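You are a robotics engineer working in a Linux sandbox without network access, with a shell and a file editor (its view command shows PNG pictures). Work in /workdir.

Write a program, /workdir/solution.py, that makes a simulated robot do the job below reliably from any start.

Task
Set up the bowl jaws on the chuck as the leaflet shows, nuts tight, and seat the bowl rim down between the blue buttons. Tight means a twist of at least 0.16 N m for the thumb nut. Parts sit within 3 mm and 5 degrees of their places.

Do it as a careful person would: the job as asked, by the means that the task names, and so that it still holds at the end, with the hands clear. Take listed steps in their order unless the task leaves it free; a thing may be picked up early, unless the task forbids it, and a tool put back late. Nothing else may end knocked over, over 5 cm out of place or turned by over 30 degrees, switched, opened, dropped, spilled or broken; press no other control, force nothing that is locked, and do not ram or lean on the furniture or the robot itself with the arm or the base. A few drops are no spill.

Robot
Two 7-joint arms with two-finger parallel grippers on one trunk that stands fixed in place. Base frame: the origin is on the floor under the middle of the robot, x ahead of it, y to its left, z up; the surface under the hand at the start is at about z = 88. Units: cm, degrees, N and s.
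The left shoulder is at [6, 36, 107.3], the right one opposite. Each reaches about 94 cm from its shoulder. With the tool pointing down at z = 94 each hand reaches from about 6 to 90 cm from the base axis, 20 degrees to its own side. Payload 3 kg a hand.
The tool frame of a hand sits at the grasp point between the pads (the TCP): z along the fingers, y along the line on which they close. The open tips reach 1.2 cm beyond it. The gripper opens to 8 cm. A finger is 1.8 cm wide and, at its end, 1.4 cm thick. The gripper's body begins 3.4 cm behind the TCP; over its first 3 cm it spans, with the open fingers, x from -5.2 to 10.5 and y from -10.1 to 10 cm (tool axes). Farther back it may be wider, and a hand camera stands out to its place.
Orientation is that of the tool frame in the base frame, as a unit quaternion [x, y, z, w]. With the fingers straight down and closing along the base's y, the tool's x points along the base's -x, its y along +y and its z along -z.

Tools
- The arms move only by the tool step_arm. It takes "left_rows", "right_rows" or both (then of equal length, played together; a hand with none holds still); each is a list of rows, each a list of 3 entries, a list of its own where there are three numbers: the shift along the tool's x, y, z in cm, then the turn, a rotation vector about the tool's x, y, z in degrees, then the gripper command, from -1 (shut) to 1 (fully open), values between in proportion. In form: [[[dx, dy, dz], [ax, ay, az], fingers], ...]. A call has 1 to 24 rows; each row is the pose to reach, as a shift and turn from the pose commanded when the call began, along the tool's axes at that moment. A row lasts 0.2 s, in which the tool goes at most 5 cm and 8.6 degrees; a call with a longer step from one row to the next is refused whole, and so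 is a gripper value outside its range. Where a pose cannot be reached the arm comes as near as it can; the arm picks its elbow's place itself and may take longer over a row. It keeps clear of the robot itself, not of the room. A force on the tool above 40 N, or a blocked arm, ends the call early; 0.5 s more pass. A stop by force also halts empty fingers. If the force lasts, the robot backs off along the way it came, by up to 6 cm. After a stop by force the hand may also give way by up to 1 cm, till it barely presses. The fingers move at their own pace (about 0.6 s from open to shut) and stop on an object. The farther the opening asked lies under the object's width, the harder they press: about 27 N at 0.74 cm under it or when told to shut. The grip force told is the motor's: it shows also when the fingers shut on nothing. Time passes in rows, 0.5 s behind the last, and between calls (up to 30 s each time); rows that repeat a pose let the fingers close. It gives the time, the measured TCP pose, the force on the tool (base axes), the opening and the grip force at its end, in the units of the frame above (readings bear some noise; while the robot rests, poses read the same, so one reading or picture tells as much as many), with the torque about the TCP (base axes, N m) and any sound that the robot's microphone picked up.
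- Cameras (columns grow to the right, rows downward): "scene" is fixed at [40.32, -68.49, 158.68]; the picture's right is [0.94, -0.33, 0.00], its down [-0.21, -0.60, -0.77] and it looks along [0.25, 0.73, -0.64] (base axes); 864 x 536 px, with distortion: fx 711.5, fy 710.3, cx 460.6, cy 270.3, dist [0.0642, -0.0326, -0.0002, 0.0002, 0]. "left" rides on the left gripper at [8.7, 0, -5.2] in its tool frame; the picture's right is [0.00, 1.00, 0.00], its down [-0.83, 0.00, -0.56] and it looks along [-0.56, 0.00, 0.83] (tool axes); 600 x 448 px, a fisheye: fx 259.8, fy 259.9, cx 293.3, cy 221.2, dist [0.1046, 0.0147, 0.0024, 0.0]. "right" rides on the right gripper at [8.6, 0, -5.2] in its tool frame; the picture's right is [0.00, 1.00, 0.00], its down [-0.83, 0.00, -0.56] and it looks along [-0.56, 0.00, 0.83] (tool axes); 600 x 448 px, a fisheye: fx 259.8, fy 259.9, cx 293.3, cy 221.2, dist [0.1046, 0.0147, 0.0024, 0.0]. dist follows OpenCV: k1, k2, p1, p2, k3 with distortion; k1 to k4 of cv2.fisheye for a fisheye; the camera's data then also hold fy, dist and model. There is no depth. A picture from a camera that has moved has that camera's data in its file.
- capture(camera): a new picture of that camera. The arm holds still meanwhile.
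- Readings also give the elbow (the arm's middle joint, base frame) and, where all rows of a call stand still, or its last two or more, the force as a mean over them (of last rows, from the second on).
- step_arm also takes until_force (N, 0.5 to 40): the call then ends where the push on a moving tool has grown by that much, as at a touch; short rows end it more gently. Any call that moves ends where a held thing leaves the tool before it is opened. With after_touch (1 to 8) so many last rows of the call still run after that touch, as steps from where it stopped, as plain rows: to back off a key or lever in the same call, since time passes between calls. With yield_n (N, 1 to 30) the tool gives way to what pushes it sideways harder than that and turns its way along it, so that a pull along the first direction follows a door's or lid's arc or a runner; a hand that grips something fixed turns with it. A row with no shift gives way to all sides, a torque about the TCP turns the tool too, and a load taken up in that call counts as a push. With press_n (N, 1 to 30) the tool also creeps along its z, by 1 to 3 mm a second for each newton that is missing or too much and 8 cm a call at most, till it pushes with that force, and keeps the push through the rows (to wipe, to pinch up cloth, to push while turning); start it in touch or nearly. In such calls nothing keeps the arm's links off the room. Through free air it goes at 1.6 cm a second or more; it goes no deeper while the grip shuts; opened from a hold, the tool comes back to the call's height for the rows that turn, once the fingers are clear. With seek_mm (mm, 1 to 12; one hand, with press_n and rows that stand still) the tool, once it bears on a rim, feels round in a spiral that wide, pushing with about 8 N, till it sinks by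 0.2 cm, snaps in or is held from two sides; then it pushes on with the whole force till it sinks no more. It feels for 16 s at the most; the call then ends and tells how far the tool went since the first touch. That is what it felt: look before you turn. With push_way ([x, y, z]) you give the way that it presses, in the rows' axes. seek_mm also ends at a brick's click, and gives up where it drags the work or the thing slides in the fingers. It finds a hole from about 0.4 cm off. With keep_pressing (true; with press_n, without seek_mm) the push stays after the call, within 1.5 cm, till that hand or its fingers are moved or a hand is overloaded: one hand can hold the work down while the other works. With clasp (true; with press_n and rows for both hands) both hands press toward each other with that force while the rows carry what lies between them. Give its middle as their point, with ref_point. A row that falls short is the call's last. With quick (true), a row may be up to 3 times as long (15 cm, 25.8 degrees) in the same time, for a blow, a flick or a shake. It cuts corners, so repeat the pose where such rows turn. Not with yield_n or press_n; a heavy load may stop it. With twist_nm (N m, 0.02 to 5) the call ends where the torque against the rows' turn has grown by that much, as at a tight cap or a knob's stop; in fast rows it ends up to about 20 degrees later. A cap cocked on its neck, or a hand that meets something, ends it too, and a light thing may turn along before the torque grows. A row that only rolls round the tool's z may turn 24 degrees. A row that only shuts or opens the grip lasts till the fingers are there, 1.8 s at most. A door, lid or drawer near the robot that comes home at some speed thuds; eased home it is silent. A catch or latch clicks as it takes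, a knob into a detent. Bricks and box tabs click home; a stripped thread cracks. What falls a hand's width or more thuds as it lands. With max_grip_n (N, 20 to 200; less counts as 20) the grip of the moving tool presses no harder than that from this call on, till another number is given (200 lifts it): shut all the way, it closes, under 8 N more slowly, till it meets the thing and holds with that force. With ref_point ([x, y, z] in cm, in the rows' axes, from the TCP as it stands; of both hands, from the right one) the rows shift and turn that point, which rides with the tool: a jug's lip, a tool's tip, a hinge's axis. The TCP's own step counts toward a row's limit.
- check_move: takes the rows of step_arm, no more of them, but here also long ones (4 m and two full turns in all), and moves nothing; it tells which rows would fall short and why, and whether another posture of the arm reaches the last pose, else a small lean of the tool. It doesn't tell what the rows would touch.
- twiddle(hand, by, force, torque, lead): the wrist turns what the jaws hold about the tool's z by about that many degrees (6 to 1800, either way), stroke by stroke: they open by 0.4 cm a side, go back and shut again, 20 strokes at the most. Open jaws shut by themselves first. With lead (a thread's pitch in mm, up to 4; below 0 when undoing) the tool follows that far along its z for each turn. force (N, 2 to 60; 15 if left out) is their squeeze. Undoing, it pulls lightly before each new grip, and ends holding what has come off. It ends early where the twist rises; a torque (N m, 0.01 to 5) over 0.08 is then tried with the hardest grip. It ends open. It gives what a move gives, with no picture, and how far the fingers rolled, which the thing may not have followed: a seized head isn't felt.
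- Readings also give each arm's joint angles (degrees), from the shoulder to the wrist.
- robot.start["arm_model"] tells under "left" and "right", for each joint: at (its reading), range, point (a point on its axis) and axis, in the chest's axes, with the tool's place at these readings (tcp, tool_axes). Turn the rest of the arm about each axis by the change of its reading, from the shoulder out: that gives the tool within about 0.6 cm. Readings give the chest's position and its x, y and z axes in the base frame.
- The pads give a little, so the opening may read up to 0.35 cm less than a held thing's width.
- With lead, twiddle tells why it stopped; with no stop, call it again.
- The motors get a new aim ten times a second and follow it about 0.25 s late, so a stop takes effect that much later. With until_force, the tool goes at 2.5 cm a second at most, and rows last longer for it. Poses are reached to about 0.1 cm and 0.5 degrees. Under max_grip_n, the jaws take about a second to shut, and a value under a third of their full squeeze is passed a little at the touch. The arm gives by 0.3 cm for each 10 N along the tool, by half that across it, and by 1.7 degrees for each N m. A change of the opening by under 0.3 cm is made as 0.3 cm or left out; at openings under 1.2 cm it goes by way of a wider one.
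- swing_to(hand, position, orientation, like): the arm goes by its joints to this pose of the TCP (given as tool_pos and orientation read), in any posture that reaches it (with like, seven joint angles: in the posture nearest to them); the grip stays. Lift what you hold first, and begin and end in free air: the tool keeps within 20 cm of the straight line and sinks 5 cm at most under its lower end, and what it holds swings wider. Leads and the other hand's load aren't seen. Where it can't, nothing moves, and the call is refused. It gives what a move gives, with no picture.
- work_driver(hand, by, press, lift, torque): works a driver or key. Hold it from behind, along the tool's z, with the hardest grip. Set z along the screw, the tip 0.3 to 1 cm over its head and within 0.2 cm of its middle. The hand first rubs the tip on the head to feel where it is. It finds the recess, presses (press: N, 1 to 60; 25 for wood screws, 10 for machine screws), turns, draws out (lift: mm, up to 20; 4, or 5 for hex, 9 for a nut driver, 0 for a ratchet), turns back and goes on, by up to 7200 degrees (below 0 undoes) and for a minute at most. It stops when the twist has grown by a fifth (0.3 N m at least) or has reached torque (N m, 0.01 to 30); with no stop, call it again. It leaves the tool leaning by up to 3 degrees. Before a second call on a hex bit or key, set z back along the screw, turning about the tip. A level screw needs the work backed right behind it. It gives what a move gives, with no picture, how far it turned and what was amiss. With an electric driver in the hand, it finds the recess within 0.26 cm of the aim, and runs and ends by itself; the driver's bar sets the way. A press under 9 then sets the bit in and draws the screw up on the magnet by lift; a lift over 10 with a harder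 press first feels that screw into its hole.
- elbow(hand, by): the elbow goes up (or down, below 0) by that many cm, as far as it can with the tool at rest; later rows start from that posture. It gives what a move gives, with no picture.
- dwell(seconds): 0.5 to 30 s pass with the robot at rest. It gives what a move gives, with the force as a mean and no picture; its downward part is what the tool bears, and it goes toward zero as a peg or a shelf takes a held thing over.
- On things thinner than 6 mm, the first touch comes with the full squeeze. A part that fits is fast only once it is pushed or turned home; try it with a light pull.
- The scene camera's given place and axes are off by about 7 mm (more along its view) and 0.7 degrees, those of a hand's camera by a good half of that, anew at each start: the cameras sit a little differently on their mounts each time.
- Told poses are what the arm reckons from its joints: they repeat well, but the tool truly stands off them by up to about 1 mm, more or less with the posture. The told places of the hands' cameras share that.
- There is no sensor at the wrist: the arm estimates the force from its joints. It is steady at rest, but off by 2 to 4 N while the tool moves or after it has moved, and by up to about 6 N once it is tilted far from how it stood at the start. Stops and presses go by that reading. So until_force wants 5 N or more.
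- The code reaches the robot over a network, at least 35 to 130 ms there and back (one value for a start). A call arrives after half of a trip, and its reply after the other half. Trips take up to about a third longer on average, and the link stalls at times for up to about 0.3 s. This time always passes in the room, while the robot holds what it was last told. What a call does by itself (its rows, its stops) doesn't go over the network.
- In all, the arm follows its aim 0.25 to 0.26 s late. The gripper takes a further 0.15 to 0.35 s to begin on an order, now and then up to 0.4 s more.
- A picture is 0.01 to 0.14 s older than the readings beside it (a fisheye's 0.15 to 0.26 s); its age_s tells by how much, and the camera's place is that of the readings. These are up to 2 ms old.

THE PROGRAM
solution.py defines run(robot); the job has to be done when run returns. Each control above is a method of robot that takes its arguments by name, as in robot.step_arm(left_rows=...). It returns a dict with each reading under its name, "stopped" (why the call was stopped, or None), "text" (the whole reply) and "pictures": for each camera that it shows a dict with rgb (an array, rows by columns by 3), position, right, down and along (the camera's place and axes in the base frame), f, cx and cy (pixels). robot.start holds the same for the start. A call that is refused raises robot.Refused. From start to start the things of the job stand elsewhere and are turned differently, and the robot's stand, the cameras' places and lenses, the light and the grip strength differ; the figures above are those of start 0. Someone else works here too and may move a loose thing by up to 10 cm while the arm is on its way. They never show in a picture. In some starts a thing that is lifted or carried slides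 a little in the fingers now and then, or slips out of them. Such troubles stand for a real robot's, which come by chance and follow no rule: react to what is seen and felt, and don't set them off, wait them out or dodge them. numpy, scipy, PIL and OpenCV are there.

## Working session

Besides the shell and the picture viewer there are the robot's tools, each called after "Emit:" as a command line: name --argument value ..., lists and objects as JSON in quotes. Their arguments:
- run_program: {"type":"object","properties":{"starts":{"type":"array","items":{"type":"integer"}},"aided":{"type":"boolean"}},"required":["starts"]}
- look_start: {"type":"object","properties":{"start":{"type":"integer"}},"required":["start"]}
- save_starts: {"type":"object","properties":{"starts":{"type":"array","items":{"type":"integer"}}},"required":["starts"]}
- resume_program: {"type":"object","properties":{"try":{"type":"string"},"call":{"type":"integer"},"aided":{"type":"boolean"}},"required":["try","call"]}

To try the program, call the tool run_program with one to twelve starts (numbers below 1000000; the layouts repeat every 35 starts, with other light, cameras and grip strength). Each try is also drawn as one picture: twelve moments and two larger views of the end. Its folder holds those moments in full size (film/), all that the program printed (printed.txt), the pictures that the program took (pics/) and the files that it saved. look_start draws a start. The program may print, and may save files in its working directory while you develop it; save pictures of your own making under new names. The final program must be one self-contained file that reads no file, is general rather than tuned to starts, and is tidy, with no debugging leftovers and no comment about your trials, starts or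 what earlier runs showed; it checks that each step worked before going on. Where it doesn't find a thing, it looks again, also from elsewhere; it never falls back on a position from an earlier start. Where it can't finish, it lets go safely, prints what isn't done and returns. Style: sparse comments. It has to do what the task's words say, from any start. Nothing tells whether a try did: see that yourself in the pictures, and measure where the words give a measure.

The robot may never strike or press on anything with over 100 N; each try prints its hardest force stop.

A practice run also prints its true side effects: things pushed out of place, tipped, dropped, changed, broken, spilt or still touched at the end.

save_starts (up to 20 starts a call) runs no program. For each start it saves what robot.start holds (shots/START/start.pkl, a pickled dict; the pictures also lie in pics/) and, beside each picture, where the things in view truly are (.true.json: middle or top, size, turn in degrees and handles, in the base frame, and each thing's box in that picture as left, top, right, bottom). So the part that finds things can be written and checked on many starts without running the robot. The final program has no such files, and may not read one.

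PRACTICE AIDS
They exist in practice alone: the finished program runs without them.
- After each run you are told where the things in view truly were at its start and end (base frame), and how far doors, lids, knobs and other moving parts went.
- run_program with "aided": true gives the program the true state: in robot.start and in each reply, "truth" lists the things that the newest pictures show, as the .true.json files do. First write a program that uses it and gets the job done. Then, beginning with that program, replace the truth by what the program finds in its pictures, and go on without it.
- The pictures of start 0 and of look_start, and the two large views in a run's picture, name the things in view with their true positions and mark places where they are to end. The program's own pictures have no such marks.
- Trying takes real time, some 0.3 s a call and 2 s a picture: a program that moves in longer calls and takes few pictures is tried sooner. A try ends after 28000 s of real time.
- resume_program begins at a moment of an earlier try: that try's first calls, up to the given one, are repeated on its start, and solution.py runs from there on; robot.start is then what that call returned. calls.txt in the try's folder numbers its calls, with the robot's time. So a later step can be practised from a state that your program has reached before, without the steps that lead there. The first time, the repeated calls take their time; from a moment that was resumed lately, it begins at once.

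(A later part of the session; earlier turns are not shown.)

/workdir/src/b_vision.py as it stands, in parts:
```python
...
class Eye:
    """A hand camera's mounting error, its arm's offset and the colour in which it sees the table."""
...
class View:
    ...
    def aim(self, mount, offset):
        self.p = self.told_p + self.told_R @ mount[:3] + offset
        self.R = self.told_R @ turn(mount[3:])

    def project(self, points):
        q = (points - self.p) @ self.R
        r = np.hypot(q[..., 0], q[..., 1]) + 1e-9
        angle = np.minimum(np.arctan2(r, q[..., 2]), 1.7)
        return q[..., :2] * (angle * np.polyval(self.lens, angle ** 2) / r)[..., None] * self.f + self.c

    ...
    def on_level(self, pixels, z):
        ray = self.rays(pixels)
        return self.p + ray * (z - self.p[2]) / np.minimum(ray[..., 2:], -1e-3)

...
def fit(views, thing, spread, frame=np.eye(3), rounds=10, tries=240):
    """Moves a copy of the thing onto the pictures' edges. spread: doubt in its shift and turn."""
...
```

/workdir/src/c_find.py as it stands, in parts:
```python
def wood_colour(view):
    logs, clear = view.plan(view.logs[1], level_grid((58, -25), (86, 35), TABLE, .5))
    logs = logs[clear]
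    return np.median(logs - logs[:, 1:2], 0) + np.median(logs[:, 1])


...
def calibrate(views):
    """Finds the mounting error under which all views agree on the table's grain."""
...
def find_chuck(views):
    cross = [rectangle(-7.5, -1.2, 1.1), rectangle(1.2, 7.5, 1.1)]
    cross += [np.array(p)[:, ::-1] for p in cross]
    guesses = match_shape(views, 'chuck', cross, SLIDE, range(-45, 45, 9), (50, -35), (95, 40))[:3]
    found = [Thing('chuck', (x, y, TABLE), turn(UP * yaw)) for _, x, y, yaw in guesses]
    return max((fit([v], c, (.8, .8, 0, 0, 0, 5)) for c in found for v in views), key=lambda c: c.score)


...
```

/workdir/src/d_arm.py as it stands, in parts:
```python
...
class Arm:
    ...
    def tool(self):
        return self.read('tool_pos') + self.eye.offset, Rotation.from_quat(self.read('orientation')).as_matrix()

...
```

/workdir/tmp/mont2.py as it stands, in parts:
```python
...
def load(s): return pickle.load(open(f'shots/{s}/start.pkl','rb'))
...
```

Emit:
run_program --starts '[2,6,15,27,33]'

```text
start 2: the program ran to its end; ended at 57 s after 35 calls; force stops 0; side effects: none; picture: runs/017_start2/film.png
truly, at the start (base frame, cm): flat jaw middle [63.1, 45.2, 89.0], turned -90.0 degrees; flat jaw middle [65.0, 26.7, 89.0], turned 173.0 degrees; flat jaw middle [81.3, 46.3, 89.0], turned -91.0 degrees; flat jaw middle [84.2, 31.6, 89.0], turned -68.0 degrees; jaw button middle [58.5, 1.2, 90.0], turned 172.0 degrees; jaw button middle [57.8, -3.5, 90.0], turned 172.0 degrees; jaw button middle [57.2, -8.3, 90.0], turned 172.0 degrees; jaw button middle [56.5, -13.1, 90.0], turned 172.0 degrees; jaw button middle [63.3, 0.6, 90.0], turned 172.0 degrees; jaw button middle [62.6, -4.2, 90.0], turned 172.0 degrees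; jaw button middle [61.9, -9.0, 90.0], turned 172.0 degrees; jaw button middle [65.0, -14.3, 88.9], turned -99.0 degrees; upturned cherry bowl middle [77.1, -13.6, 91.6], turned 180.0 degrees; thumb nut middle [55.7, -21.9, 88.6], turned -161.0 degrees; thumb nut middle [74.0, -28.0, 88.6], turned 101.0 degrees; thumb nut middle [78.5, -26.5, 88.6], turned -36.0 degrees
truly, at the end (base frame, cm): flat jaw middle [63.1, 45.2, 89.0], turned -90.0 degrees; flat jaw middle [65.0, 26.7, 89.0], turned 173.0 degrees; flat jaw middle [81.3, 46.3, 89.0], turned -91.0 degrees; flat jaw middle [84.2, 31.6, 89.0], turned -68.0 degrees; jaw button middle [58.5, 1.2, 90.0], turned 172.0 degrees; jaw button middle [57.8, -3.5, 90.0], turned 172.0 degrees; jaw button middle [57.2, -8.3, 90.0], turned 172.0 degrees; jaw button middle [56.5, -13.1, 90.0], turned 172.0 degrees; jaw button middle [63.3, 0.6, 90.0], turned 172.0 degrees; jaw button middle [62.6, -4.2, 90.0], turned 172.0 degrees; jaw button middle [61.9, -9.0, 90.0], turned 172.0 degrees; jaw button middle [65.0, -14.3, 88.9], turned -99.0 degrees; upturned cherry bowl middle [77.1, -13.6, 91.6], turned 180.0 degrees; thumb nut middle [55.7, -21.9, 88.6], turned -161.0 degrees; thumb nut middle [74.0, -28.0, 88.6], turned 101.0 degrees; thumb nut middle [78.5, -26.5, 88.6], turned -36.0 degrees
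None [-0.03  0.03  0.02] [-0.15  0.06 -0.16] [-10.4, 17.5, 6.8, 110.8, -2.7, 51.7, -132.1] [   0.    51.9 -134.1   53.7] [2.8, -0.2, -1.7] 10.4
left None [-0.03  0.06  0.02] [-0.23 -0.11  0.11] [3.7, 17.6, -8.3, 110.8, 3.0, 51.7, -6.2] [ 0.  51.9 -4.1 53.7] [3.8, -0.6, -3.1] 14.7
left None [-0.01 -0.02  0.04] [-0.06 -0.32  0.11] [11.6, 18.2, -16.7, 110.6, 6.2, 52.0, 61.8] [ 0.  51.9 65.9 53.7] [4.4, -0.8, -3.7] 17.5
left None [ 0.03  0.01 -0.03] [-0.08  0.22 -0.24] [24.3, 21.6, -4.3, 90.7, 1.9, 67.9, 59.8] [ 0.  67.6 60.8 61. ] [2.3, -1.6, -2.4] 20.4
left None [0.02 0.04 0.  ] [0.01 0.16 0.14] [11.7, 21.7, 10.8, 91.0, -4.5, 67.7, -76.6] [  0.   67.6 -79.2  61. ] [3.6, -1.8, -2.0] 25.0
{'stopped': None, 'text': 'left hand would fall short: row 2, 3 (row 2: the arm is stretched; short by 4.3 cm and 0.0 degrees; another posture of the arm reaches the last pose)', 'left hand would fall short': 'row 2, 3 (row 2: the arm is stretched; short by 4.3 cm and 0.0 degrees; another posture of the arm reaches the last pose)'}
{'stopped': None, 'text': 'every row is in reach', 'every row is in reach': ''}
right None [ 0.02  0.08 -0.03] [0.   0.11 0.23] [15.3, 14.3, -0.4, 95.4, 0.1, 70.3, 15.1] [ 0.  70.3 14.9 59.5] [-1.4, 0.3, 0.3] 32.4
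right None [0.02 0.06 0.  ] [ 0.21 -0.1   0.05] [4.5, 14.5, 11.7, 95.6, -2.9, 70.2, -113.1] [   0.    70.3 -115.1   59.5] [0.4, 0.3, -0.8] 36.6
right None [0.01 0.09 0.01] [ 0.21 -0.1   0.05] [7.0, 20.9, 8.7, 105.8, -3.6, 53.4, -112.6] [   0.    53.5 -115.1   55.7] [-0.9, 1.3, -0.8] 38.3
right None [0.05 0.08 0.02] [-0.23 -0.23  0.  ] [21.8, 20.9, -7.5, 105.9, 3.4, 53.2, 12.7] [ 0.  53.5 14.9 55.7] [-0.4, 1.9, -1.4] 42.6
right None [0.04 0.04 0.  ] [ 0.16  0.03 -0.11] [30.0, 21.7, -16.5, 105.5, 7.4, 53.9, 80.1] [ 0.  53.5 84.9 55.7] [0.5, 1.7, -0.5] 45.4
right None [-0.04  0.03 -0.02] [-0.11  0.04 -0.12] [40.7, 38.1, -8.1, 65.0, 5.1, 77.1, 73.0] [ 0.  77.2 75.4 68. ] [0.2, 1.4, -0.5] 48.1
right None [-0.04  0.04  0.03] [ 0.07  0.09 -0.14] [26.7, 38.6, 13.7, 64.8, -8.8, 77.5, -60.6] [  0.   77.2 -64.6  68. ] [-2.0, 0.1, -0.9] 52.8
{'stopped': None, 'text': 'right hand would fall short: row 2, 3 (row 2: the arm is stretched; short by 4.4 cm and 0.0 degrees; another posture of the arm reaches the last pose)', 'right hand would fall short': 'row 2, 3 (row 2: the arm is stretched; short by 4.4 cm and 0.0 degrees; another posture of the arm reaches the last pose)'}
{'stopped': None, 'text': 'every row is in reach', 'every row is in reach': ''}

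start 6: the program ran to its end; ended at 62 s after 35 calls; force stops 0; side effects: none; picture: runs/017_start6/film.png
truly, at the start (base frame, cm): flat jaw middle [67.1, 41.3, 89.0], turned -68.0 degrees; flat jaw middle [67.3, 24.7, 89.0], turned -104.0 degrees; flat jaw middle [87.1, 40.0, 89.0], turned -94.0 degrees; flat jaw middle [91.2, 26.6, 89.0], turned -96.0 degrees; jaw button middle [64.0, -10.2, 90.0], turned -176.0 degrees; jaw button middle [64.4, -14.9, 90.0], turned -176.0 degrees; jaw button middle [64.7, -19.7, 90.0], turned -176.0 degrees; jaw button middle [65.1, -24.5, 90.0], turned -176.0 degrees; jaw button middle [68.8, -9.8, 90.0], turned -176.0 degrees; jaw button middle [69.2, -14.6, 90.0], turned -176.0 degrees; jaw button middle [69.5, -19.4, 90.0], turned -176.0 degrees; jaw button middle [69.9, -24.2, 90.0], turned -176.0 degrees; upturned cherry bowl middle [82.3, -15.0, 91.6], turned 174.0 degrees; thumb nut middle [66.0, -30.1, 88.6], turned 146.0 degrees; thumb nut middle [78.0, -36.2, 88.6], turned -123.0 degrees; thumb nut middle [84.2, -32.6, 88.6], turned -170.0 degrees
truly, at the end (base frame, cm): flat jaw middle [67.1, 41.3, 89.0], turned -68.0 degrees; flat jaw middle [67.3, 24.7, 89.0], turned -104.0 degrees; flat jaw middle [87.1, 40.0, 89.0], turned -94.0 degrees; flat jaw middle [91.2, 26.6, 89.0], turned -96.0 degrees; jaw button middle [64.0, -10.2, 90.0], turned -176.0 degrees; jaw button middle [64.4, -14.9, 90.0], turned -176.0 degrees; jaw button middle [64.7, -19.7, 90.0], turned -176.0 degrees; jaw button middle [65.1, -24.5, 90.0], turned -176.0 degrees; jaw button middle [68.8, -9.8, 90.0], turned -176.0 degrees; jaw button middle [69.2, -14.6, 90.0], turned -176.0 degrees; jaw button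 middle [69.5, -19.4, 90.0], turned -176.0 degrees; jaw button middle [69.9, -24.2, 90.0], turned -176.0 degrees; upturned cherry bowl middle [82.3, -15.0, 91.6], turned 174.0 degrees; thumb nut middle [66.0, -30.1, 88.6], turned 146.0 degrees; thumb nut middle [78.0, -36.2, 88.6], turned -123.0 degrees; thumb nut middle [84.2, -32.6, 88.6], turned -170.0 degrees
eft None [ 0.03 -0.03  0.01] [-0.    0.   -0.05] [-11.9, 25.5, 13.9, 99.3, -7.1, 56.0, -125.3] [   0.    55.8 -129.7   58.1] [-0.8, 0.6, -0.7] 11.9
left None [ 0.04  0.01 -0.03] [ 0.11 -0.23 -0.11] [4.6, 25.0, -4.9, 99.4, 2.6, 55.5, -1.3] [ 0.  55.8  0.3 58.1] [-0.1, 1.3, 0.3] 16.3
left None [ 0.02 -0.03 -0.01] [ 0.07 -0.09 -0.05] [13.6, 25.6, -15.1, 99.3, 7.8, 55.9, 65.5] [ 0.  55.8 70.3 58.1] [0.2, -0.3, 0.0] 19.3
left None [0.04 0.02 0.02] [-0.11 -0.04 -0.13] [25.9, 34.7, -4.4, 70.3, 2.6, 75.2, 61.8] [ 0.  75.  62.9 66.8] [0.0, -0.5, 0.0] 22.3
left None [0.05 0.02 0.01] [-0.    0.   -0.18] [11.4, 35.6, 16.9, 70.2, -10.1, 75.6, -72.0] [  0.   75.  -77.1  66.8] [0.0, -0.2, -0.3] 27.1
{'stopped': None, 'text': 'left hand would fall short: row 2, 3 (row 2: the arm is stretched; short by 4.4 cm and 0.0 degrees; another posture of the arm reaches the last pose)', 'left hand would fall short': 'row 2, 3 (row 2: the arm is stretched; short by 4.4 cm and 0.0 degrees; another posture of the arm reaches the last pose)'}
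{'stopped': None, 'text': 'every row is in reach', 'every row is in reach': ''}
right None [ 0.03 -0.05 -0.02] [0. 0. 0.] [12.4, 21.1, -3.0, 85.6, 1.1, 73.3, 9.4] [ 0.  73.3 10.  62.7] [0.6, -0.1, 0.1] 35.5
right None [-0.01 -0.05 -0.02] [ 0.21 -0.1   0.05] [-0.8, 21.4, 13.1, 85.8, -4.7, 73.3, -117.2] [   0.    73.3 -120.    62.7] [0.3, -3.1, -1.7] 40.0
right None [0.02 0.03 0.05] [ 0.21 -0.1   0.05] [1.5, 26.9, 9.8, 96.6, -5.1, 56.8, -116.9] [   0.    56.8 -120.    59.1] [0.4, -2.2, -2.6] 41.8
right None [0.   0.06 0.04] [-0.23  0.   -0.23] [17.5, 26.9, -8.7, 96.6, 4.9, 56.9, 6.8] [ 0.  56.8 10.  59.1] [2.4, -0.9, -2.6] 46.2
right None [ 0.   -0.   -0.03] [-0.09  0.07  0.05] [26.4, 27.9, -19.0, 96.5, 10.5, 57.2, 73.7] [ 0.  56.8 80.  59.1] [-0.6, -0.9, -0.5] 49.1
right None [0.02 0.02 0.05] [-0.    0.   -0.01] [37.5, 38.4, -10.8, 64.6, 6.9, 77.5, 67.5] [ 0.  77.2 70.6 68. ] [1.9, -2.0, -1.8] 52.0
right None [-0.   -0.    0.06] [-0.16 -0.01  0.18] [23.4, 38.5, 11.3, 64.5, -7.1, 77.8, -66.0] [  0.   77.2 -69.4  68. ] [-0.2, -1.4, -1.5] 56.8
{'stopped': None, 'text': 'right hand would fall short: row 2, 3 (row 2: the arm is stretched; short by 4.4 cm and 0.0 degrees; another posture of the arm reaches the last pose)', 'right hand would fall short': 'row 2, 3 (row 2: the arm is stretched; short by 4.4 cm and 0.0 degrees; another posture of the arm reaches the last pose)'}
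{'stopped': None, 'text': 'every row is in reach', 'every row is in reach': ''}

start 15: the program ran to its end; ended at 60 s after 35 calls; force stops 0; side effects: none; picture: runs/017_start15/film.png
truly, at the start (base frame, cm): flat jaw middle [65.5, 50.6, 89.0], turned -87.0 degrees; flat jaw middle [68.4, 30.8, 89.0], turned -75.0 degrees; flat jaw middle [92.1, 51.4, 89.0], turned -91.0 degrees; flat jaw middle [94.3, 37.1, 89.0], turned -95.0 degrees; jaw button middle [63.9, 4.9, 90.0], turned 179.0 degrees; jaw button middle [63.9, 0.1, 90.0], turned 179.0 degrees; jaw button middle [63.8, -4.7, 90.0], turned 179.0 degrees; jaw button middle [63.8, -9.5, 90.0], turned 179.0 degrees; jaw button middle [68.7, 4.9, 90.0], turned 179.0 degrees; jaw button middle [68.7, 0.1, 90.0], turned 179.0 degrees; jaw button middle [68.6, -4.7, 90.0], turned 179.0 degrees; jaw button middle [68.6, -9.5, 90.0], turned 179.0 degrees; upturned cherry bowl middle [80.6, -10.1, 91.6], turned -177.0 degrees; thumb nut middle [69.3, -17.3, 88.6], turned 81.0 degrees; thumb nut middle [66.3, -24.0, 88.6], turned 164.0 degrees; thumb nut middle [73.9, -22.3, 88.6], turned -161.0 degrees
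truly, at the end (base frame, cm): flat jaw middle [65.5, 50.6, 89.0], turned -87.0 degrees; flat jaw middle [68.4, 30.8, 89.0], turned -75.0 degrees; flat jaw middle [92.1, 51.4, 89.0], turned -91.0 degrees; flat jaw middle [94.3, 37.1, 89.0], turned -95.0 degrees; jaw button middle [63.9, 4.9, 90.0], turned 179.0 degrees; jaw button middle [63.9, 0.1, 90.0], turned 179.0 degrees; jaw button middle [63.8, -4.7, 90.0], turned 179.0 degrees; jaw button middle [63.8, -9.5, 90.0], turned 179.0 degrees; jaw button middle [68.7, 4.9, 90.0], turned 179.0 degrees; jaw button middle [68.7, 0.1, 90.0], turned 179.0 degrees; jaw button middle [68.6, -4.7, 90.0], turned 179.0 degrees; jaw button middle [68.6, -9.5, 90.0], turned 179.0 degrees; upturned cherry bowl middle [80.6, -10.1, 91.6], turned -177.0 degrees; thumb nut middle [69.3, -17.3, 88.6], turned 81.0 degrees; thumb nut middle [66.3, -24.0, 88.6], turned 164.0 degrees; thumb nut middle [73.9, -22.3, 88.6], turned -161.0 degrees

left None [-0.02  0.02  0.04] [-0.26  0.01 -0.16] [-17.2, 28.5, 10.4, 94.3, -5.7, 57.7, -134.7] [   0.    57.7 -138.3   60. ] [1.3, -0.6, 0.4] 11.3
left None [0.02 0.03 0.  ] [-0.11 -0.23 -0.11] [-0.6, 28.4, -9.1, 94.2, 5.0, 57.5, -11.2] [ 0.  57.7 -8.3 60. ] [1.3, 0.7, -0.1] 15.7
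left None [0.03 0.05 0.  ] [ 0.07 -0.09 -0.05] [8.3, 29.6, -19.7, 94.1, 11.3, 58.1, 55.1] [ 0.  57.7 61.7 60. ] [0.5, 1.0, -0.8] 18.7
left None [ 0.1  -0.    0.06] [0.   0.   0.01] [23.5, 29.9, -11.3, 78.5, 5.9, 72.2, 51.9] [ 0.  71.9 55.  64.7] [-0.3, 0.1, -0.7] 21.7
left None [0.01 0.03 0.01] [ 0.1   0.24 -0.02] [7.6, 29.8, 9.8, 78.5, -5.3, 72.3, -82.2] [  0.   71.9 -85.   64.7] [-0.1, -0.3, 0.8] 26.5
{'stopped': None, 'text': 'left hand would fall short: row 2, 3 (row 2: the arm is stretched; short by 4.4 cm and 0.0 degrees; another posture of the arm reaches the last pose)', 'left hand would fall short': 'row 2, 3 (row 2: the arm is stretched; short by 4.4 cm and 0.0 degrees; another posture of the arm reaches the last pose)'}
{'stopped': None, 'text': 'every row is in reach', 'every row is in reach': ''}
right None [-0.02  0.08 -0.01] [0. 0. 0.] [23.8, 29.1, -7.9, 73.6, 4.0, 77.5, 15.9] [ 0.  77.5 18.  66.1] [0.4, 0.3, 0.7] 34.0
right None [-0.04  0.04 -0.02] [-0.11  0.3   0.16] [9.9, 29.2, 11.2, 73.7, -5.9, 77.6, -109.0] [   0.    77.5 -112.    66.1] [-0.3, -0.8, 1.4] 38.4
right None [ 0.01  0.03 -0.06] [ 0.26  0.01 -0.05] [11.2, 33.5, 8.6, 86.0, -5.4, 60.7, -109.0] [   0.    60.9 -112.    62.7] [-0.7, -0.6, 0.3] 40.2
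right None [ 0.02  0.03 -0.04] [-0.11  0.11 -0.11] [26.6, 33.9, -11.0, 85.6, 7.1, 61.3, 14.0] [ 0.  60.9 18.  62.7] [-0.3, -0.6, 0.3] 44.6
right None [ 0.01  0.01 -0.03] [-0.03  0.16 -0.2 ] [36.3, 35.6, -23.5, 85.5, 15.5, 62.2, 79.2] [ 0.  60.9 88.  62.7] [-0.2, -0.1, 0.9] 47.6
right None [-0.07  0.02  0.01] [ 0.22 -0.08 -0.12] [45.2, 38.7, -14.0, 64.6, 8.8, 77.8, 72.1] [ 0.  77.2 76.1 68. ] [-0.1, 0.5, 0.7] 50.4
right None [-0.02  0.01 -0.01] [0.07 0.09 0.18] [32.3, 38.1, 6.1, 64.8, -4.0, 77.3, -62.0] [  0.   77.2 -63.9  68. ] [-0.6, -0.8, 0.6] 55.2
{'stopped': None, 'text': 'right hand would fall short: row 2, 3 (row 2: the arm is stretched; short by 4.4 cm and 0.0 degrees; another posture of the arm reaches the last pose)', 'right hand would fall short': 'row 2, 3 (row 2: the arm is stretched; short by 4.4 cm and 0.0 degrees; another posture of the arm reaches the last pose)'}
{'stopped': None, 'text': 'every row is in reach', 'every row is in reach': ''}

start 27: the program ran to its end; ended at 61 s after 35 calls; force stops 0; side effects: none; picture: runs/017_start27/film.png
truly, at the start (base frame, cm): flat jaw middle [61.0, 50.3, 89.0], turned -95.0 degrees; flat jaw middle [62.7, 30.8, 89.0], turned -100.0 degrees; flat jaw middle [83.0, 51.2, 89.0], turned -100.0 degrees; flat jaw middle [87.8, 35.3, 89.0], turned -95.0 degrees; jaw button middle [57.0, -2.1, 90.0], turned 176.0 degrees; jaw button middle [56.7, -6.9, 90.0], turned 176.0 degrees; jaw button middle [56.4, -11.7, 90.0], turned 176.0 degrees; jaw button middle [56.1, -16.5, 90.0], turned 176.0 degrees; jaw button middle [61.8, -2.4, 90.0], turned 176.0 degrees; jaw button middle [61.5, -7.2, 90.0], turned 176.0 degrees; jaw button middle [61.2, -12.0, 90.0], turned 176.0 degrees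; jaw button middle [60.9, -16.8, 90.0], turned 176.0 degrees; upturned cherry bowl middle [73.4, -8.9, 91.6], turned 179.0 degrees; thumb nut middle [65.1, -26.0, 88.6], turned 157.0 degrees; thumb nut middle [71.3, -24.0, 88.6], turned 158.0 degrees; thumb nut middle [79.3, -25.5, 88.6], turned -24.0 degrees
truly, at the end (base frame, cm): flat jaw middle [61.0, 50.3, 89.0], turned -95.0 degrees; flat jaw middle [62.7, 30.8, 89.0], turned -100.0 degrees; flat jaw middle [83.0, 51.2, 89.0], turned -100.0 degrees; flat jaw middle [87.8, 35.3, 89.0], turned -95.0 degrees; jaw button middle [57.0, -2.1, 90.0], turned 176.0 degrees; jaw button middle [56.7, -6.9, 90.0], turned 176.0 degrees; jaw button middle [56.4, -11.7, 90.0], turned 176.0 degrees; jaw button middle [56.1, -16.5, 90.0], turned 176.0 degrees; jaw button middle [61.8, -2.4, 90.0], turned 176.0 degrees; jaw button middle [61.5, -7.2, 90.0], turned 176.0 degrees; jaw button middle [61.2, -12.0, 90.0], turned 176.0 degrees; jaw button middle [60.9, -16.8, 90.0], turned 176.0 degrees; upturned cherry bowl middle [73.4, -8.9, 91.6], turned 179.0 degrees; thumb nut middle [65.1, -26.0, 88.6], turned 157.0 degrees; thumb nut middle [71.3, -24.0, 88.6], turned 158.0 degrees; thumb nut middle [79.3, -25.5, 88.6], turned -24.0 degrees
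.02 0.01 0.04] [0.1  0.05 0.1 ] [-11.5, 18.1, 4.1, 109.7, -1.6, 52.3, -136.8] [   0.    52.1 -137.7   54. ] [0.4, -1.2, -0.7] 11.8
left None [-0.01 -0.    0.03] [-0.23 -0.23  0.  ] [2.8, 18.2, -11.2, 110.0, 4.3, 51.9, -10.5] [ 0.  52.1 -7.7 54. ] [1.2, -0.7, -0.4] 16.1
left None [-0.   -0.   -0.01] [ 0.09  0.07 -0.21] [10.7, 19.1, -19.8, 109.8, 8.1, 52.4, 57.1] [ 0.  52.1 62.3 54. ] [0.1, -1.2, 0.5] 19.0
left None [ 0.02 -0.01 -0.03] [-0.15  0.07  0.01] [26.2, 19.3, -9.9, 94.6, 3.4, 66.7, 55.4] [ 0.  66.4 57.6 59.7] [0.0, -0.5, 0.8] 21.9
left None [0.01 0.03 0.01] [-0.16  0.01  0.14] [11.3, 18.9, 7.2, 94.9, -2.6, 66.3, -81.0] [  0.   66.4 -82.4  59.7] [0.6, -0.6, 0.7] 26.6
{'stopped': None, 'text': 'left hand would fall short: row 2, 3 (row 2: the arm is stretched; short by 4.4 cm and 0.0 degrees; another posture of the arm reaches the last pose)', 'left hand would fall short': 'row 2, 3 (row 2: the arm is stretched; short by 4.4 cm and 0.0 degrees; another posture of the arm reaches the last pose)'}
{'stopped': None, 'text': 'every row is in reach', 'every row is in reach': ''}
right None [-0.01 -0.01 -0.02] [0.   0.   0.11] [20.7, 16.2, -2.7, 92.8, 0.8, 71.1, 18.0] [ 0.  71.1 18.3 60.4] [0.9, -1.6, -0.6] 35.0
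right None [0.03 0.04 0.01] [-0.11  0.3   0.16] [8.9, 16.5, 10.9, 92.6, -3.6, 71.1, -109.2] [   0.    71.1 -111.7   60.4] [-1.2, -0.4, 1.6] 39.3
right None [-0.03  0.04  0.05] [-0.2  -0.16 -0.2 ] [11.5, 22.7, 7.6, 102.9, -3.6, 54.8, -109.6] [   0.    54.4 -111.7   56.7] [0.0, -1.4, 0.9] 41.0
right None [-0.03  0.03  0.07] [-0.11 -0.11  0.23] [26.6, 22.6, -9.2, 103.2, 4.4, 54.4, 15.7] [ 0.  54.4 18.3 56.7] [0.9, -0.3, -0.9] 45.3
right None [-0.03  0.07  0.02] [-0.25  0.04 -0.04] [37.1, 23.8, -20.9, 103.1, 10.2, 54.7, 81.9] [ 0.  54.4 88.3 56.7] [0.3, -2.0, 0.2] 48.2
right None [-0.03  0.02  0.1 ] [-0.11  0.04 -0.01] [44.1, 38.2, -9.7, 64.8, 6.1, 77.4, 75.1] [ 0.  77.2 77.8 68. ] [0.8, -0.1, 0.2] 50.9
right None [-0.01 -0.01  0.07] [ 0.18 -0.15  0.02] [29.8, 38.2, 12.5, 65.3, -7.8, 77.0, -58.6] [  0.   77.2 -62.2  68. ] [-0.2, -0.9, 1.3] 55.6
{'stopped': None, 'text': 'right hand would fall short: row 2, 3 (row 2: the arm is stretched; short by 4.4 cm and 0.0 degrees; another posture of the arm reaches the last pose)', 'right hand would fall short': 'row 2, 3 (row 2: the arm is stretched; short by 4.4 cm and 0.0 degrees; another posture of the arm reaches the last pose)'}
{'stopped': None, 'text': 'every row is in reach', 'every row is in reach': ''}

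start 33: the program ran to its end; ended at 56 s after 35 calls; force stops 0; side effects: none; picture: runs/017_start33/film.png
truly, at the start (base frame, cm): flat jaw middle [64.2, 39.8, 89.0], turned -90.0 degrees; flat jaw middle [63.8, 25.6, 89.0], turned -80.0 degrees; flat jaw middle [93.0, 39.8, 89.0], turned -80.0 degrees; flat jaw middle [82.1, 26.4, 89.0], turned -90.0 degrees; jaw button middle [56.5, -14.7, 90.0], turned -177.0 degrees; jaw button middle [56.8, -19.5, 90.0], turned -177.0 degrees; jaw button middle [57.1, -24.3, 90.0], turned -177.0 degrees; jaw button middle [57.4, -29.1, 90.0], turned -177.0 degrees; jaw button middle [61.3, -14.4, 90.0], turned -177.0 degrees; jaw button middle [61.6, -19.2, 90.0], turned -177.0 degrees; jaw button middle [61.9, -24.0, 90.0], turned -177.0 degrees; jaw button middle [62.2, -28.8, 90.0], turned -177.0 degrees; upturned cherry bowl middle [77.1, -11.1, 91.6], turned 92.0 degrees; thumb nut middle [72.2, -23.5, 88.6], turned -125.0 degrees; thumb nut middle [70.9, -30.6, 88.6], turned -5.0 degrees; thumb nut middle [73.3, -36.8, 88.6], turned -170.0 degrees
truly, at the end (base frame, cm): flat jaw middle [64.2, 39.8, 89.0], turned -90.0 degrees; flat jaw middle [63.8, 25.6, 89.0], turned -80.0 degrees; flat jaw middle [93.0, 39.8, 89.0], turned -80.0 degrees; flat jaw middle [82.1, 26.4, 89.0], turned -90.0 degrees; jaw button middle [56.5, -14.7, 90.0], turned -177.0 degrees; jaw button middle [56.8, -19.5, 90.0], turned -177.0 degrees; jaw button middle [57.1, -24.3, 90.0], turned -177.0 degrees; jaw button middle [57.4, -29.1, 90.0], turned -177.0 degrees; jaw button middle [61.3, -14.4, 90.0], turned -177.0 degrees; jaw button middle [61.6, -19.2, 90.0], turned -177.0 degrees; jaw button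 middle [61.9, -24.0, 90.0], turned -177.0 degrees; jaw button middle [62.2, -28.8, 90.0], turned -177.0 degrees; upturned cherry bowl middle [77.1, -11.1, 91.6], turned 92.0 degrees; thumb nut middle [72.2, -23.5, 88.6], turned -125.0 degrees; thumb nut middle [70.9, -30.6, 88.6], turned -5.0 degrees; thumb nut middle [73.3, -36.8, 88.6], turned -170.0 degrees
t None [-0.03  0.01 -0.02] [ 0.06  0.15 -0.05] [-3.5, 17.0, 5.3, 111.5, -2.2, 51.5, -127.1] [   0.    51.6 -128.6   53.4] [0.3, -0.5, 0.3] 10.5
left None [-0.01  0.01 -0.03] [0.11 0.11 0.11] [9.9, 17.3, -9.1, 111.4, 3.5, 51.7, -1.1] [ 0.  51.6  1.4 53.4] [0.0, 0.8, 2.4] 14.7
left None [-0.06  0.01  0.  ] [ 0.16 -0.03 -0.05] [20.3, 17.9, -20.2, 111.6, 7.9, 51.7, 66.2] [ 0.  51.6 71.4 53.4] [0.7, 1.1, 0.6] 17.5
left None [ 0.02  0.03 -0.04] [ 0.04 -0.11  0.01] [31.5, 25.7, -7.6, 84.8, 3.5, 69.6, 63.5] [ 0.  69.8 65.4 63. ] [-0.5, 0.1, -0.5] 20.4
left None [ 0.02  0.03 -0.02] [-0.07  0.09 -0.02] [15.5, 26.0, 12.4, 84.7, -5.9, 69.8, -71.3] [  0.   69.8 -74.6  63. ] [1.1, 0.4, 0.0] 24.9
{'stopped': None, 'text': 'left hand would fall short: row 2, 3 (row 2: the arm is stretched; short by 4.3 cm and 0.0 degrees; another posture of the arm reaches the last pose)', 'left hand would fall short': 'row 2, 3 (row 2: the arm is stretched; short by 4.3 cm and 0.0 degrees; another posture of the arm reaches the last pose)'}
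{'stopped': None, 'text': 'every row is in reach', 'every row is in reach': ''}
right None [-0.01  0.07  0.05] [0. 0. 0.] [10.2, 11.5, -0.4, 99.2, 0.1, 69.3, 9.8] [ 0.  69.2  9.8 58.1] [4.5, 0.9, -0.6] 31.4
right None [ 0.04 -0.    0.  ] [-0.16  0.2   0.05] [1.0, 11.7, 9.7, 99.1, -2.4, 69.3, -118.7] [   0.    69.2 -120.2   58.1] [-0.6, -0.7, -1.8] 35.5
right None [-0.    0.03 -0.01] [ 0.1  -0.05  0.05] [0.9, 18.6, 9.6, 109.3, -3.7, 52.3, -117.8] [   0.    52.3 -120.2   54.2] [-0.1, 0.6, -1.7] 37.2
right None [ 0.01  0.02 -0.05] [-0.11  0.    0.11] [17.9, 18.6, -8.7, 109.4, 3.6, 52.2, 7.5] [ 0.  52.3  9.8 54.2] [2.4, -0.8, -0.1] 41.4
right None [ 0.02 -0.   -0.01] [-0.23 -0.12 -0.2 ] [25.7, 19.1, -17.2, 109.4, 7.0, 52.3, 75.0] [ 0.  52.3 79.8 54.2] [2.1, 1.0, 0.7] 44.2
right None [-0.07  0.03  0.  ] [-0.15 -0.07 -0.23] [35.5, 35.3, -5.3, 69.5, 3.1, 75.2, 70.2] [ 0.  75.6 71.8 67.2] [1.3, 0.6, -1.2] 47.0
right None [-0.04  0.03  0.  ] [-0.01  0.16 -0.14] [21.0, 36.4, 16.2, 68.9, -9.9, 76.1, -63.5] [  0.   75.6 -68.2  67.2] [1.0, 0.6, -0.8] 51.6
{'stopped': None, 'text': 'right hand would fall short: row 2, 3 (row 2: the arm is stretched; short by 4.4 cm and 0.0 degrees; another posture of the arm reaches the last pose)', 'right hand would fall short': 'row 2, 3 (row 2: the arm is stretched; short by 4.4 cm and 0.0 degrees; another posture of the arm reaches the last pose)'}
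{'stopped': None, 'text': 'every row is in reach', 'every row is in reach': ''}
```

```bash
cd /workdir; ls runs | tail -6; cat runs/*_start6/printed.txt
```

```text
016_start0
017_start15
017_start2
017_start27
017_start33
017_start6
[74.95503266  5.67072161 88.        ]
left None [ 0.04  0.02 -0.01] [ 0.   -0.11  0.  ] [0.0, 19.0, 0.3, 88.7, -0.1, 72.2, 0.3] [ 0.  72.3  0.3 61.8] [-0.9, 0.3, 0.0] 5.6
left None [0.06 0.01 0.  ] [ 0.1  -0.21  0.1 ] [-12.1, 19.7, 14.7, 88.3, -5.1, 72.8, -126.7] [   0.    72.3 -129.7   61.8] [-1.4, -1.0, 0.4] 10.0
left None [ 0.03 -0.03  0.01] [-0.    0.   -0.05] [-11.9, 25.5, 13.9, 99.3, -7.1, 56.0, -125.3] [   0.    55.8 -129.7   58.1] [-0.8, 0.6, -0.7] 11.9
left None [ 0.04  0.01 -0.03] [ 0.11 -0.23 -0.11] [4.6, 25.0, -4.9, 99.4, 2.6, 55.5, -1.3] [ 0.  55.8  0.3 58.1] [-0.1, 1.3, 0.3] 16.3
left None [ 0.02 -0.03 -0.01] [ 0.07 -0.09 -0.05] [13.6, 25.6, -15.1, 99.3, 7.8, 55.9, 65.5] [ 0.  55.8 70.3 58.1] [0.2, -0.3, 0.0] 19.3
left None [0.04 0.02 0.02] [-0.11 -0.04 -0.13] [25.9, 34.7, -4.4, 70.3, 2.6, 75.2, 61.8] [ 0.  75.  62.9 66.8] [0.0, -0.5, 0.0] 22.3
left None [0.05 0.02 0.01] [-0.    0.   -0.18] [11.4, 35.6, 16.9, 70.2, -10.1, 75.6, -72.0] [  0.   75.  -77.1  66.8] [0.0, -0.2, -0.3] 27.1
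{'stopped': None, 'text': 'left hand would fall short: row 2, 3 (row 2: the arm is stretched; short by 4.4 cm and 0.0 degrees; another posture of the arm reaches the last pose)', 'left hand would fall short': 'row 2, 3 (row 2: the arm is stretched; short by 4.4 cm and 0.0 degrees; another posture of the arm reaches the last pose)'}
{'stopped': None, 'text': 'every row is in reach', 'every row is in reach': ''}
right None [ 0.03 -0.05 -0.02] [0. 0. 0.] [12.4, 21.1, -3.0, 85.6, 1.1, 73.3, 9.4] [ 0.  73.3 10.  62.7] [0.6, -0.1, 0.1] 35.5
right None [-0.01 -0.05 -0.02] [ 0.21 -0.1   0.05] [-0.8, 21.4, 13.1, 85.8, -4.7, 73.3, -117.2] [   0.    73.3 -120.    62.7] [0.3, -3.1, -1.7] 40.0
right None [0.02 0.03 0.05] [ 0.21 -0.1   0.05] [1.5, 26.9, 9.8, 96.6, -5.1, 56.8, -116.9] [   0.    56.8 -120.    59.1] [0.4, -2.2, -2.6] 41.8
right None [0.   0.06 0.04] [-0.23  0.   -0.23] [17.5, 26.9, -8.7, 96.6, 4.9, 56.9, 6.8] [ 0.  56.8 10.  59.1] [2.4, -0.9, -2.6] 46.2
right None [ 0.   -0.   -0.03] [-0.09  0.07  0.05] [26.4, 27.9, -19.0, 96.5, 10.5, 57.2, 73.7] [ 0.  56.8 80.  59.1] [-0.6, -0.9, -0.5] 49.1
right None [0.02 0.02 0.05] [-0.    0.   -0.01] [37.5, 38.4, -10.8, 64.6, 6.9, 77.5, 67.5] [ 0.  77.2 70.6 68. ] [1.9, -2.0, -1.8] 52.0
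right None [-0.   -0.    0.06] [-0.16 -0.01  0.18] [23.4, 38.5, 11.3, 64.5, -7.1, 77.8, -66.0] [  0.   77.2 -69.4  68. ] [-0.2, -1.4, -1.5] 56.8
{'stopped': None, 'text': 'right hand would fall short: row 2, 3 (row 2: the arm is stretched; short by 4.4 cm and 0.0 degrees; another posture of the arm reaches the last pose)', 'right hand would fall short': 'row 2, 3 (row 2: the arm is stretched; short by 4.4 cm and 0.0 degrees; another posture of the arm reaches the last pose)'}
{'stopped': None, 'text': 'every row is in reach', 'every row is in reach': ''}
```

```bash
cd /workdir; cat > tmp/a.py <<'E'
import sys; sys.path.insert(0,'/workdir/dev')
from kit import *
for st in (2,6,15,27,33):
  L=pickle.load(open(f'/workdir/runs/017_start{st}/views.pkl','rb')); ref={}
  for h in ('left','right'):
    e=Eye(); V=[View(p,e,t,w) for n,p,t,w in L if n==h]; e.wood=wood_colour(V[0])
    c=find_chuck(V[6:])
    for sub in (range(8),(0,1,2,3,4),(1,3,4),(1,3,4,6,7),(0,1,4,5,6)):
        for v in V: v.aim(np.zeros(6),0)
        e.mount=np.zeros(6); t=time.time(); n=calibrate([V[i] for i in sub]); t=time.time()-t
        for v in V: v.aim(e.mount,0)
        v=V[4]; P=v.tool[0]+v.tool[1]@[0,0,2]
        if len(sub)==8: uv=v.project(P)
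        d=(v.on_level(uv,P[2])-P)@v.tool[1]
        C=[fit([v],c,(.5,.5,0,0,0,2),rounds=13) for v in V[6:]]; cc=fit(V[6:],C[0],(.2,.2,.2,0,0,1))
        print(st,h[0],''.join(map(str,sub)).ljust(8),str(n).rjust(5),e.mount.round(2),'tcp',d[:2].round(2),'chuck',cc.p.round(2),'d67',(C[0].p-C[1].p)[:2].round(2),round(t,1))
E
python tmp/a.py
```

```text
2 l 01234567   482 [-0.16  0.18  0.24 -0.   -0.13  0.37] tcp [ 0. -0.] chuck [70.62 10.07 87.83] d67 [-0.12 -0.15] 3.2
2 l 01234      308 [-0.13  0.2   0.27  0.05 -0.19  0.45] tcp [-0.01  0.01] chuck [70.62 10.07 87.84] d67 [-0.13 -0.12] 1.6
2 l 134         81 [-0.17  0.2   0.31  0.05 -0.01  0.05] tcp [0.01 0.02] chuck [70.64 10.1  87.83] d67 [-0.12 -0.12] 0.8
2 l 13467      114 [-0.11  0.19  0.24  0.01 -0.24  0.32] tcp [-0.01  0.03] chuck [70.62 10.08 87.83] d67 [-0.13 -0.14] 1.5
2 l 01456      223 [-0.13  0.16  0.22 -0.   -0.14  0.4 ] tcp [0.02 0.02] chuck [70.63 10.08 87.8 ] d67 [-0.18 -0.17] 1.7
2 r 01234567   481 [ 0.02  0.2  -1.02 -0.05  0.08 -0.61] tcp [0. 0.] chuck [70.54  9.95 87.83] d67 [-0.15  0.16] 2.8
2 r 01234      297 [ 0.04  0.2  -1.06 -0.08  0.03 -0.46] tcp [-0.02  0.  ] chuck [70.56  9.95 87.84] d67 [-0.13  0.12] 1.5
2 r 134         95 [ 0.09  0.21 -1.04 -0.03 -0.18 -0.12] tcp [-0.02 -0.01] chuck [70.57  9.91 87.84] d67 [-0.15  0.16] 0.8
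2 r 13467      156 [ 0.04  0.21 -1.04  0.    0.04 -0.61] tcp [-0.02  0.01] chuck [70.55  9.95 87.83] d67 [-0.15  0.17] 1.5
2 r 01456      247 [ 0.01  0.17 -1.02 -0.07 -0.04 -0.66] tcp [ 0.04 -0.03] chuck [70.58  9.93 87.84] d67 [-0.26  0.16] 1.6
6 l 01234567   382 [-0.21  0.04  0.74 -0.27 -0.72 -0.35] tcp [ 0. -0.] chuck [75.6   5.05 87.95] d67 [-0.   -0.06] 3.0
6 l 01234      215 [-0.25  0.02  0.74 -0.32 -0.54 -0.55] tcp [ 0.02 -0.01] chuck [75.61  5.06 87.94] d67 [-0.01 -0.07] 1.6
6 l 134         68 [-0.14  0.01  0.81 -0.31 -0.94 -0.12] tcp [0.05 0.02] chuck [75.58  5.04 87.93] d67 [-0.05 -0.05] 0.8
6 l 13467      115 [-0.13 -0.02  0.73 -0.44 -0.89 -0.36] tcp [0.03 0.04] chuck [75.61  5.04 87.93] d67 [-0.06 -0.08] 1.6
6 l 01456      176 [-0.21  0.04  0.75 -0.29 -0.76 -0.4 ] tcp [-0.   -0.01] chuck [75.6   5.06 87.96] d67 [ 0.02 -0.08] 1.7
6 r 01234567   282 [ 0.47  0.23  0.36 -0.13  0.05  0.25] tcp [0. 0.] chuck [75.53  4.98 87.81] d67 [-0.11  0.24] 2.8
6 r 01234      147 [ 0.47  0.22  0.31 -0.14  0.06  0.21] tcp [-0.02  0.01] chuck [75.48  5.03 87.9 ] d67 [-0.1   0.26] 1.6
6 r 134         45 [ 0.45  0.24  0.29 -0.07  0.14  0.09] tcp [-0.04  0.01] chuck [75.48  5.05 87.9 ] d67 [-0.11  0.27] 0.8
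6 r 13467       97 [ 0.5   0.25  0.36 -0.05 -0.05  0.28] tcp [-0.01  0.02] chuck [75.54  4.98 87.81] d67 [-0.11  0.25] 1.6
6 r 01456      125 [ 0.45  0.21  0.29 -0.13  0.05  0.22] tcp [ 0.   -0.02] chuck [75.52  5.   87.94] d67 [-0.16  0.27] 1.6
15 l 01234567   860 [ 0.12 -0.16  0.38  0.25 -0.07 -0.06] tcp [0. 0.] chuck [75.56 14.96 87.84] d67 [-0.15 -0.11] 3.6
15 l 01234      505 [ 0.12 -0.18  0.37  0.24 -0.03 -0.19] tcp [0.   0.01] chuck [75.57 14.96 87.83] d67 [-0.16 -0.12] 1.9
15 l 134        209 [ 0.14 -0.16  0.35  0.28 -0.11 -0.14] tcp [-0.02  0.02] chuck [75.57 14.96 87.84] d67 [-0.17 -0.11] 0.9
15 l 13467      303 [ 0.12 -0.16  0.38  0.27 -0.09 -0.05] tcp [-0.  0.] chuck [75.56 14.96 87.84] d67 [-0.15 -0.12] 1.8
15 l 01456      321 [ 0.09 -0.15  0.38  0.28 -0.   -0.01] tcp [-0.01 -0.02] chuck [75.56 14.96 87.85] d67 [-0.13 -0.11] 1.7
15 r 01234567   324 [-0.37 -0.32  0.46  0.01 -0.05 -0.19] tcp [ 0. -0.] chuck [75.57 14.96 87.89] d67 [0.01 0.22] 2.5
15 r 01234      141 [-0.43 -0.3   0.5   0.03  0.1  -0.36] tcp [-0.01 -0.02] chuck [75.6  14.95 87.82] d67 [0.03 0.21] 1.4
15 r 134         66 [-0.42 -0.3   0.47  0.07  0.01  0.08] tcp [-0.02 -0.05] chuck [75.6  14.89 87.9 ] d67 [-0.05  0.29] 0.8
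15 r 13467      158 [-0.38 -0.3   0.47  0.08 -0.07 -0.16] tcp [-0.01 -0.01] chuck [75.65 14.92 87.81] d67 [0.02 0.24] 1.5
15 r 01456      155 [-0.37 -0.33  0.49  0.04 -0.04 -0.1 ] tcp [ 0.02 -0.  ] chuck [75.58 14.93 87.88] d67 [0.08 0.3 ] 1.5
27 l 01234567  1016 [ 0.31  0.28  0.4   0.1  -0.04 -0.15] tcp [0. 0.] chuck [70.54 15.07 87.81] d67 [-0.16 -0.15] 3.2
27 l 01234      600 [ 0.34  0.29  0.4   0.11 -0.1  -0.15] tcp [-0.01  0.02] chuck [70.54 15.07 87.81] d67 [-0.19 -0.12] 1.7
27 l 134        209 [ 0.35  0.27  0.4   0.05 -0.1  -0.14] tcp [0.01 0.03] chuck [70.54 15.07 87.81] d67 [-0.2  -0.12] 0.9
27 l 13467      305 [ 0.35  0.27  0.39  0.06 -0.1  -0.16] tcp [-0.    0.02] chuck [70.54 15.07 87.81] d67 [-0.19 -0.12] 1.6
27 l 01456      431 [ 0.31  0.25  0.39  0.06 -0.07 -0.18] tcp [ 0.03 -0.01] chuck [70.54 15.07 87.78] d67 [-0.17 -0.19] 1.7
27 r 01234567   812 [ 0.02  0.24 -1.02  0.31 -0.2  -0.17] tcp [0. 0.] chuck [70.57 14.96 87.83] d67 [-0.12  0.21] 2.9
27 r 01234      443 [ 0.05  0.23 -1.04  0.3  -0.23 -0.15] tcp [0.   0.02] chuck [70.53 15.   87.91] d67 [-0.1   0.25] 1.6
27 r 134        131 [ 0.05  0.24 -1.03  0.33 -0.23 -0.19] tcp [0.01 0.02] chuck [70.53 15.   87.9 ] d67 [-0.11  0.25] 0.8
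27 r 13467      276 [ 0.03  0.25 -1.    0.36 -0.23 -0.16] tcp [0. 0.] chuck [70.57 14.95 87.82] d67 [-0.12  0.21] 1.6
27 r 01456      434 [ 0.05  0.25 -1.02  0.29 -0.26 -0.19] tcp [-0.02  0.02] chuck [70.57 14.96 87.85] d67 [-0.09  0.19] 1.6
33 l 01234567   565 [ 0.44  0.07  0.04 -0.18  0.16 -0.34] tcp [0. 0.] chuck [70.63  5.06 87.84] d67 [-0.14 -0.15] 3.0
33 l 01234      361 [ 0.49  0.1  -0.02 -0.16  0.05 -0.28] tcp [-0.06  0.03] chuck [70.67  5.08 87.91] d67 [-0.16 -0.12] 1.6
33 l 134        113 [ 0.52  0.13 -0.05 -0.09 -0.11 -0.05] tcp [-0.09  0.01] chuck [70.63  5.05 87.87] d67 [-0.13 -0.14] 0.8
33 l 13467      155 [ 0.44  0.13  0.03 -0.05  0.15 -0.35] tcp [-0.04 -0.  ] chuck [70.63  5.06 87.86] d67 [-0.13 -0.13] 1.4
33 l 01456      229 [ 0.45  0.06  0.01 -0.13  0.16 -0.33] tcp [0.02 0.01] chuck [70.64  5.04 87.91] d67 [-0.19 -0.19] 1.5
33 r 01234567   657 [ 0.31 -0.05  0.5  -0.19 -0.17  0.14] tcp [0. 0.] chuck [70.59  5.   87.84] d67 [-0.09  0.14] 3.1
33 r 01234      350 [ 0.29 -0.04  0.45 -0.16 -0.06 -0.07] tcp [-0.04  0.01] chuck [70.58  5.02 87.86] d67 [-0.08  0.14] 1.7
33 r 134        111 [ 0.24 -0.01  0.47 -0.11  0.05 -0.12] tcp [-0.05 -0.02] chuck [70.58  5.01 87.87] d67 [-0.1   0.11] 0.9
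33 r 13467      219 [ 0.34 -0.01  0.52 -0.07 -0.22  0.13] tcp [-0.02  0.02] chuck [70.58  5.   87.85] d67 [-0.08  0.15] 1.6
33 r 01456      316 [ 0.3  -0.05  0.49 -0.22 -0.2   0.07] tcp [-0.02 -0.02] chuck [70.59  5.   87.86] d67 [-0.13  0.09] 1.7
```

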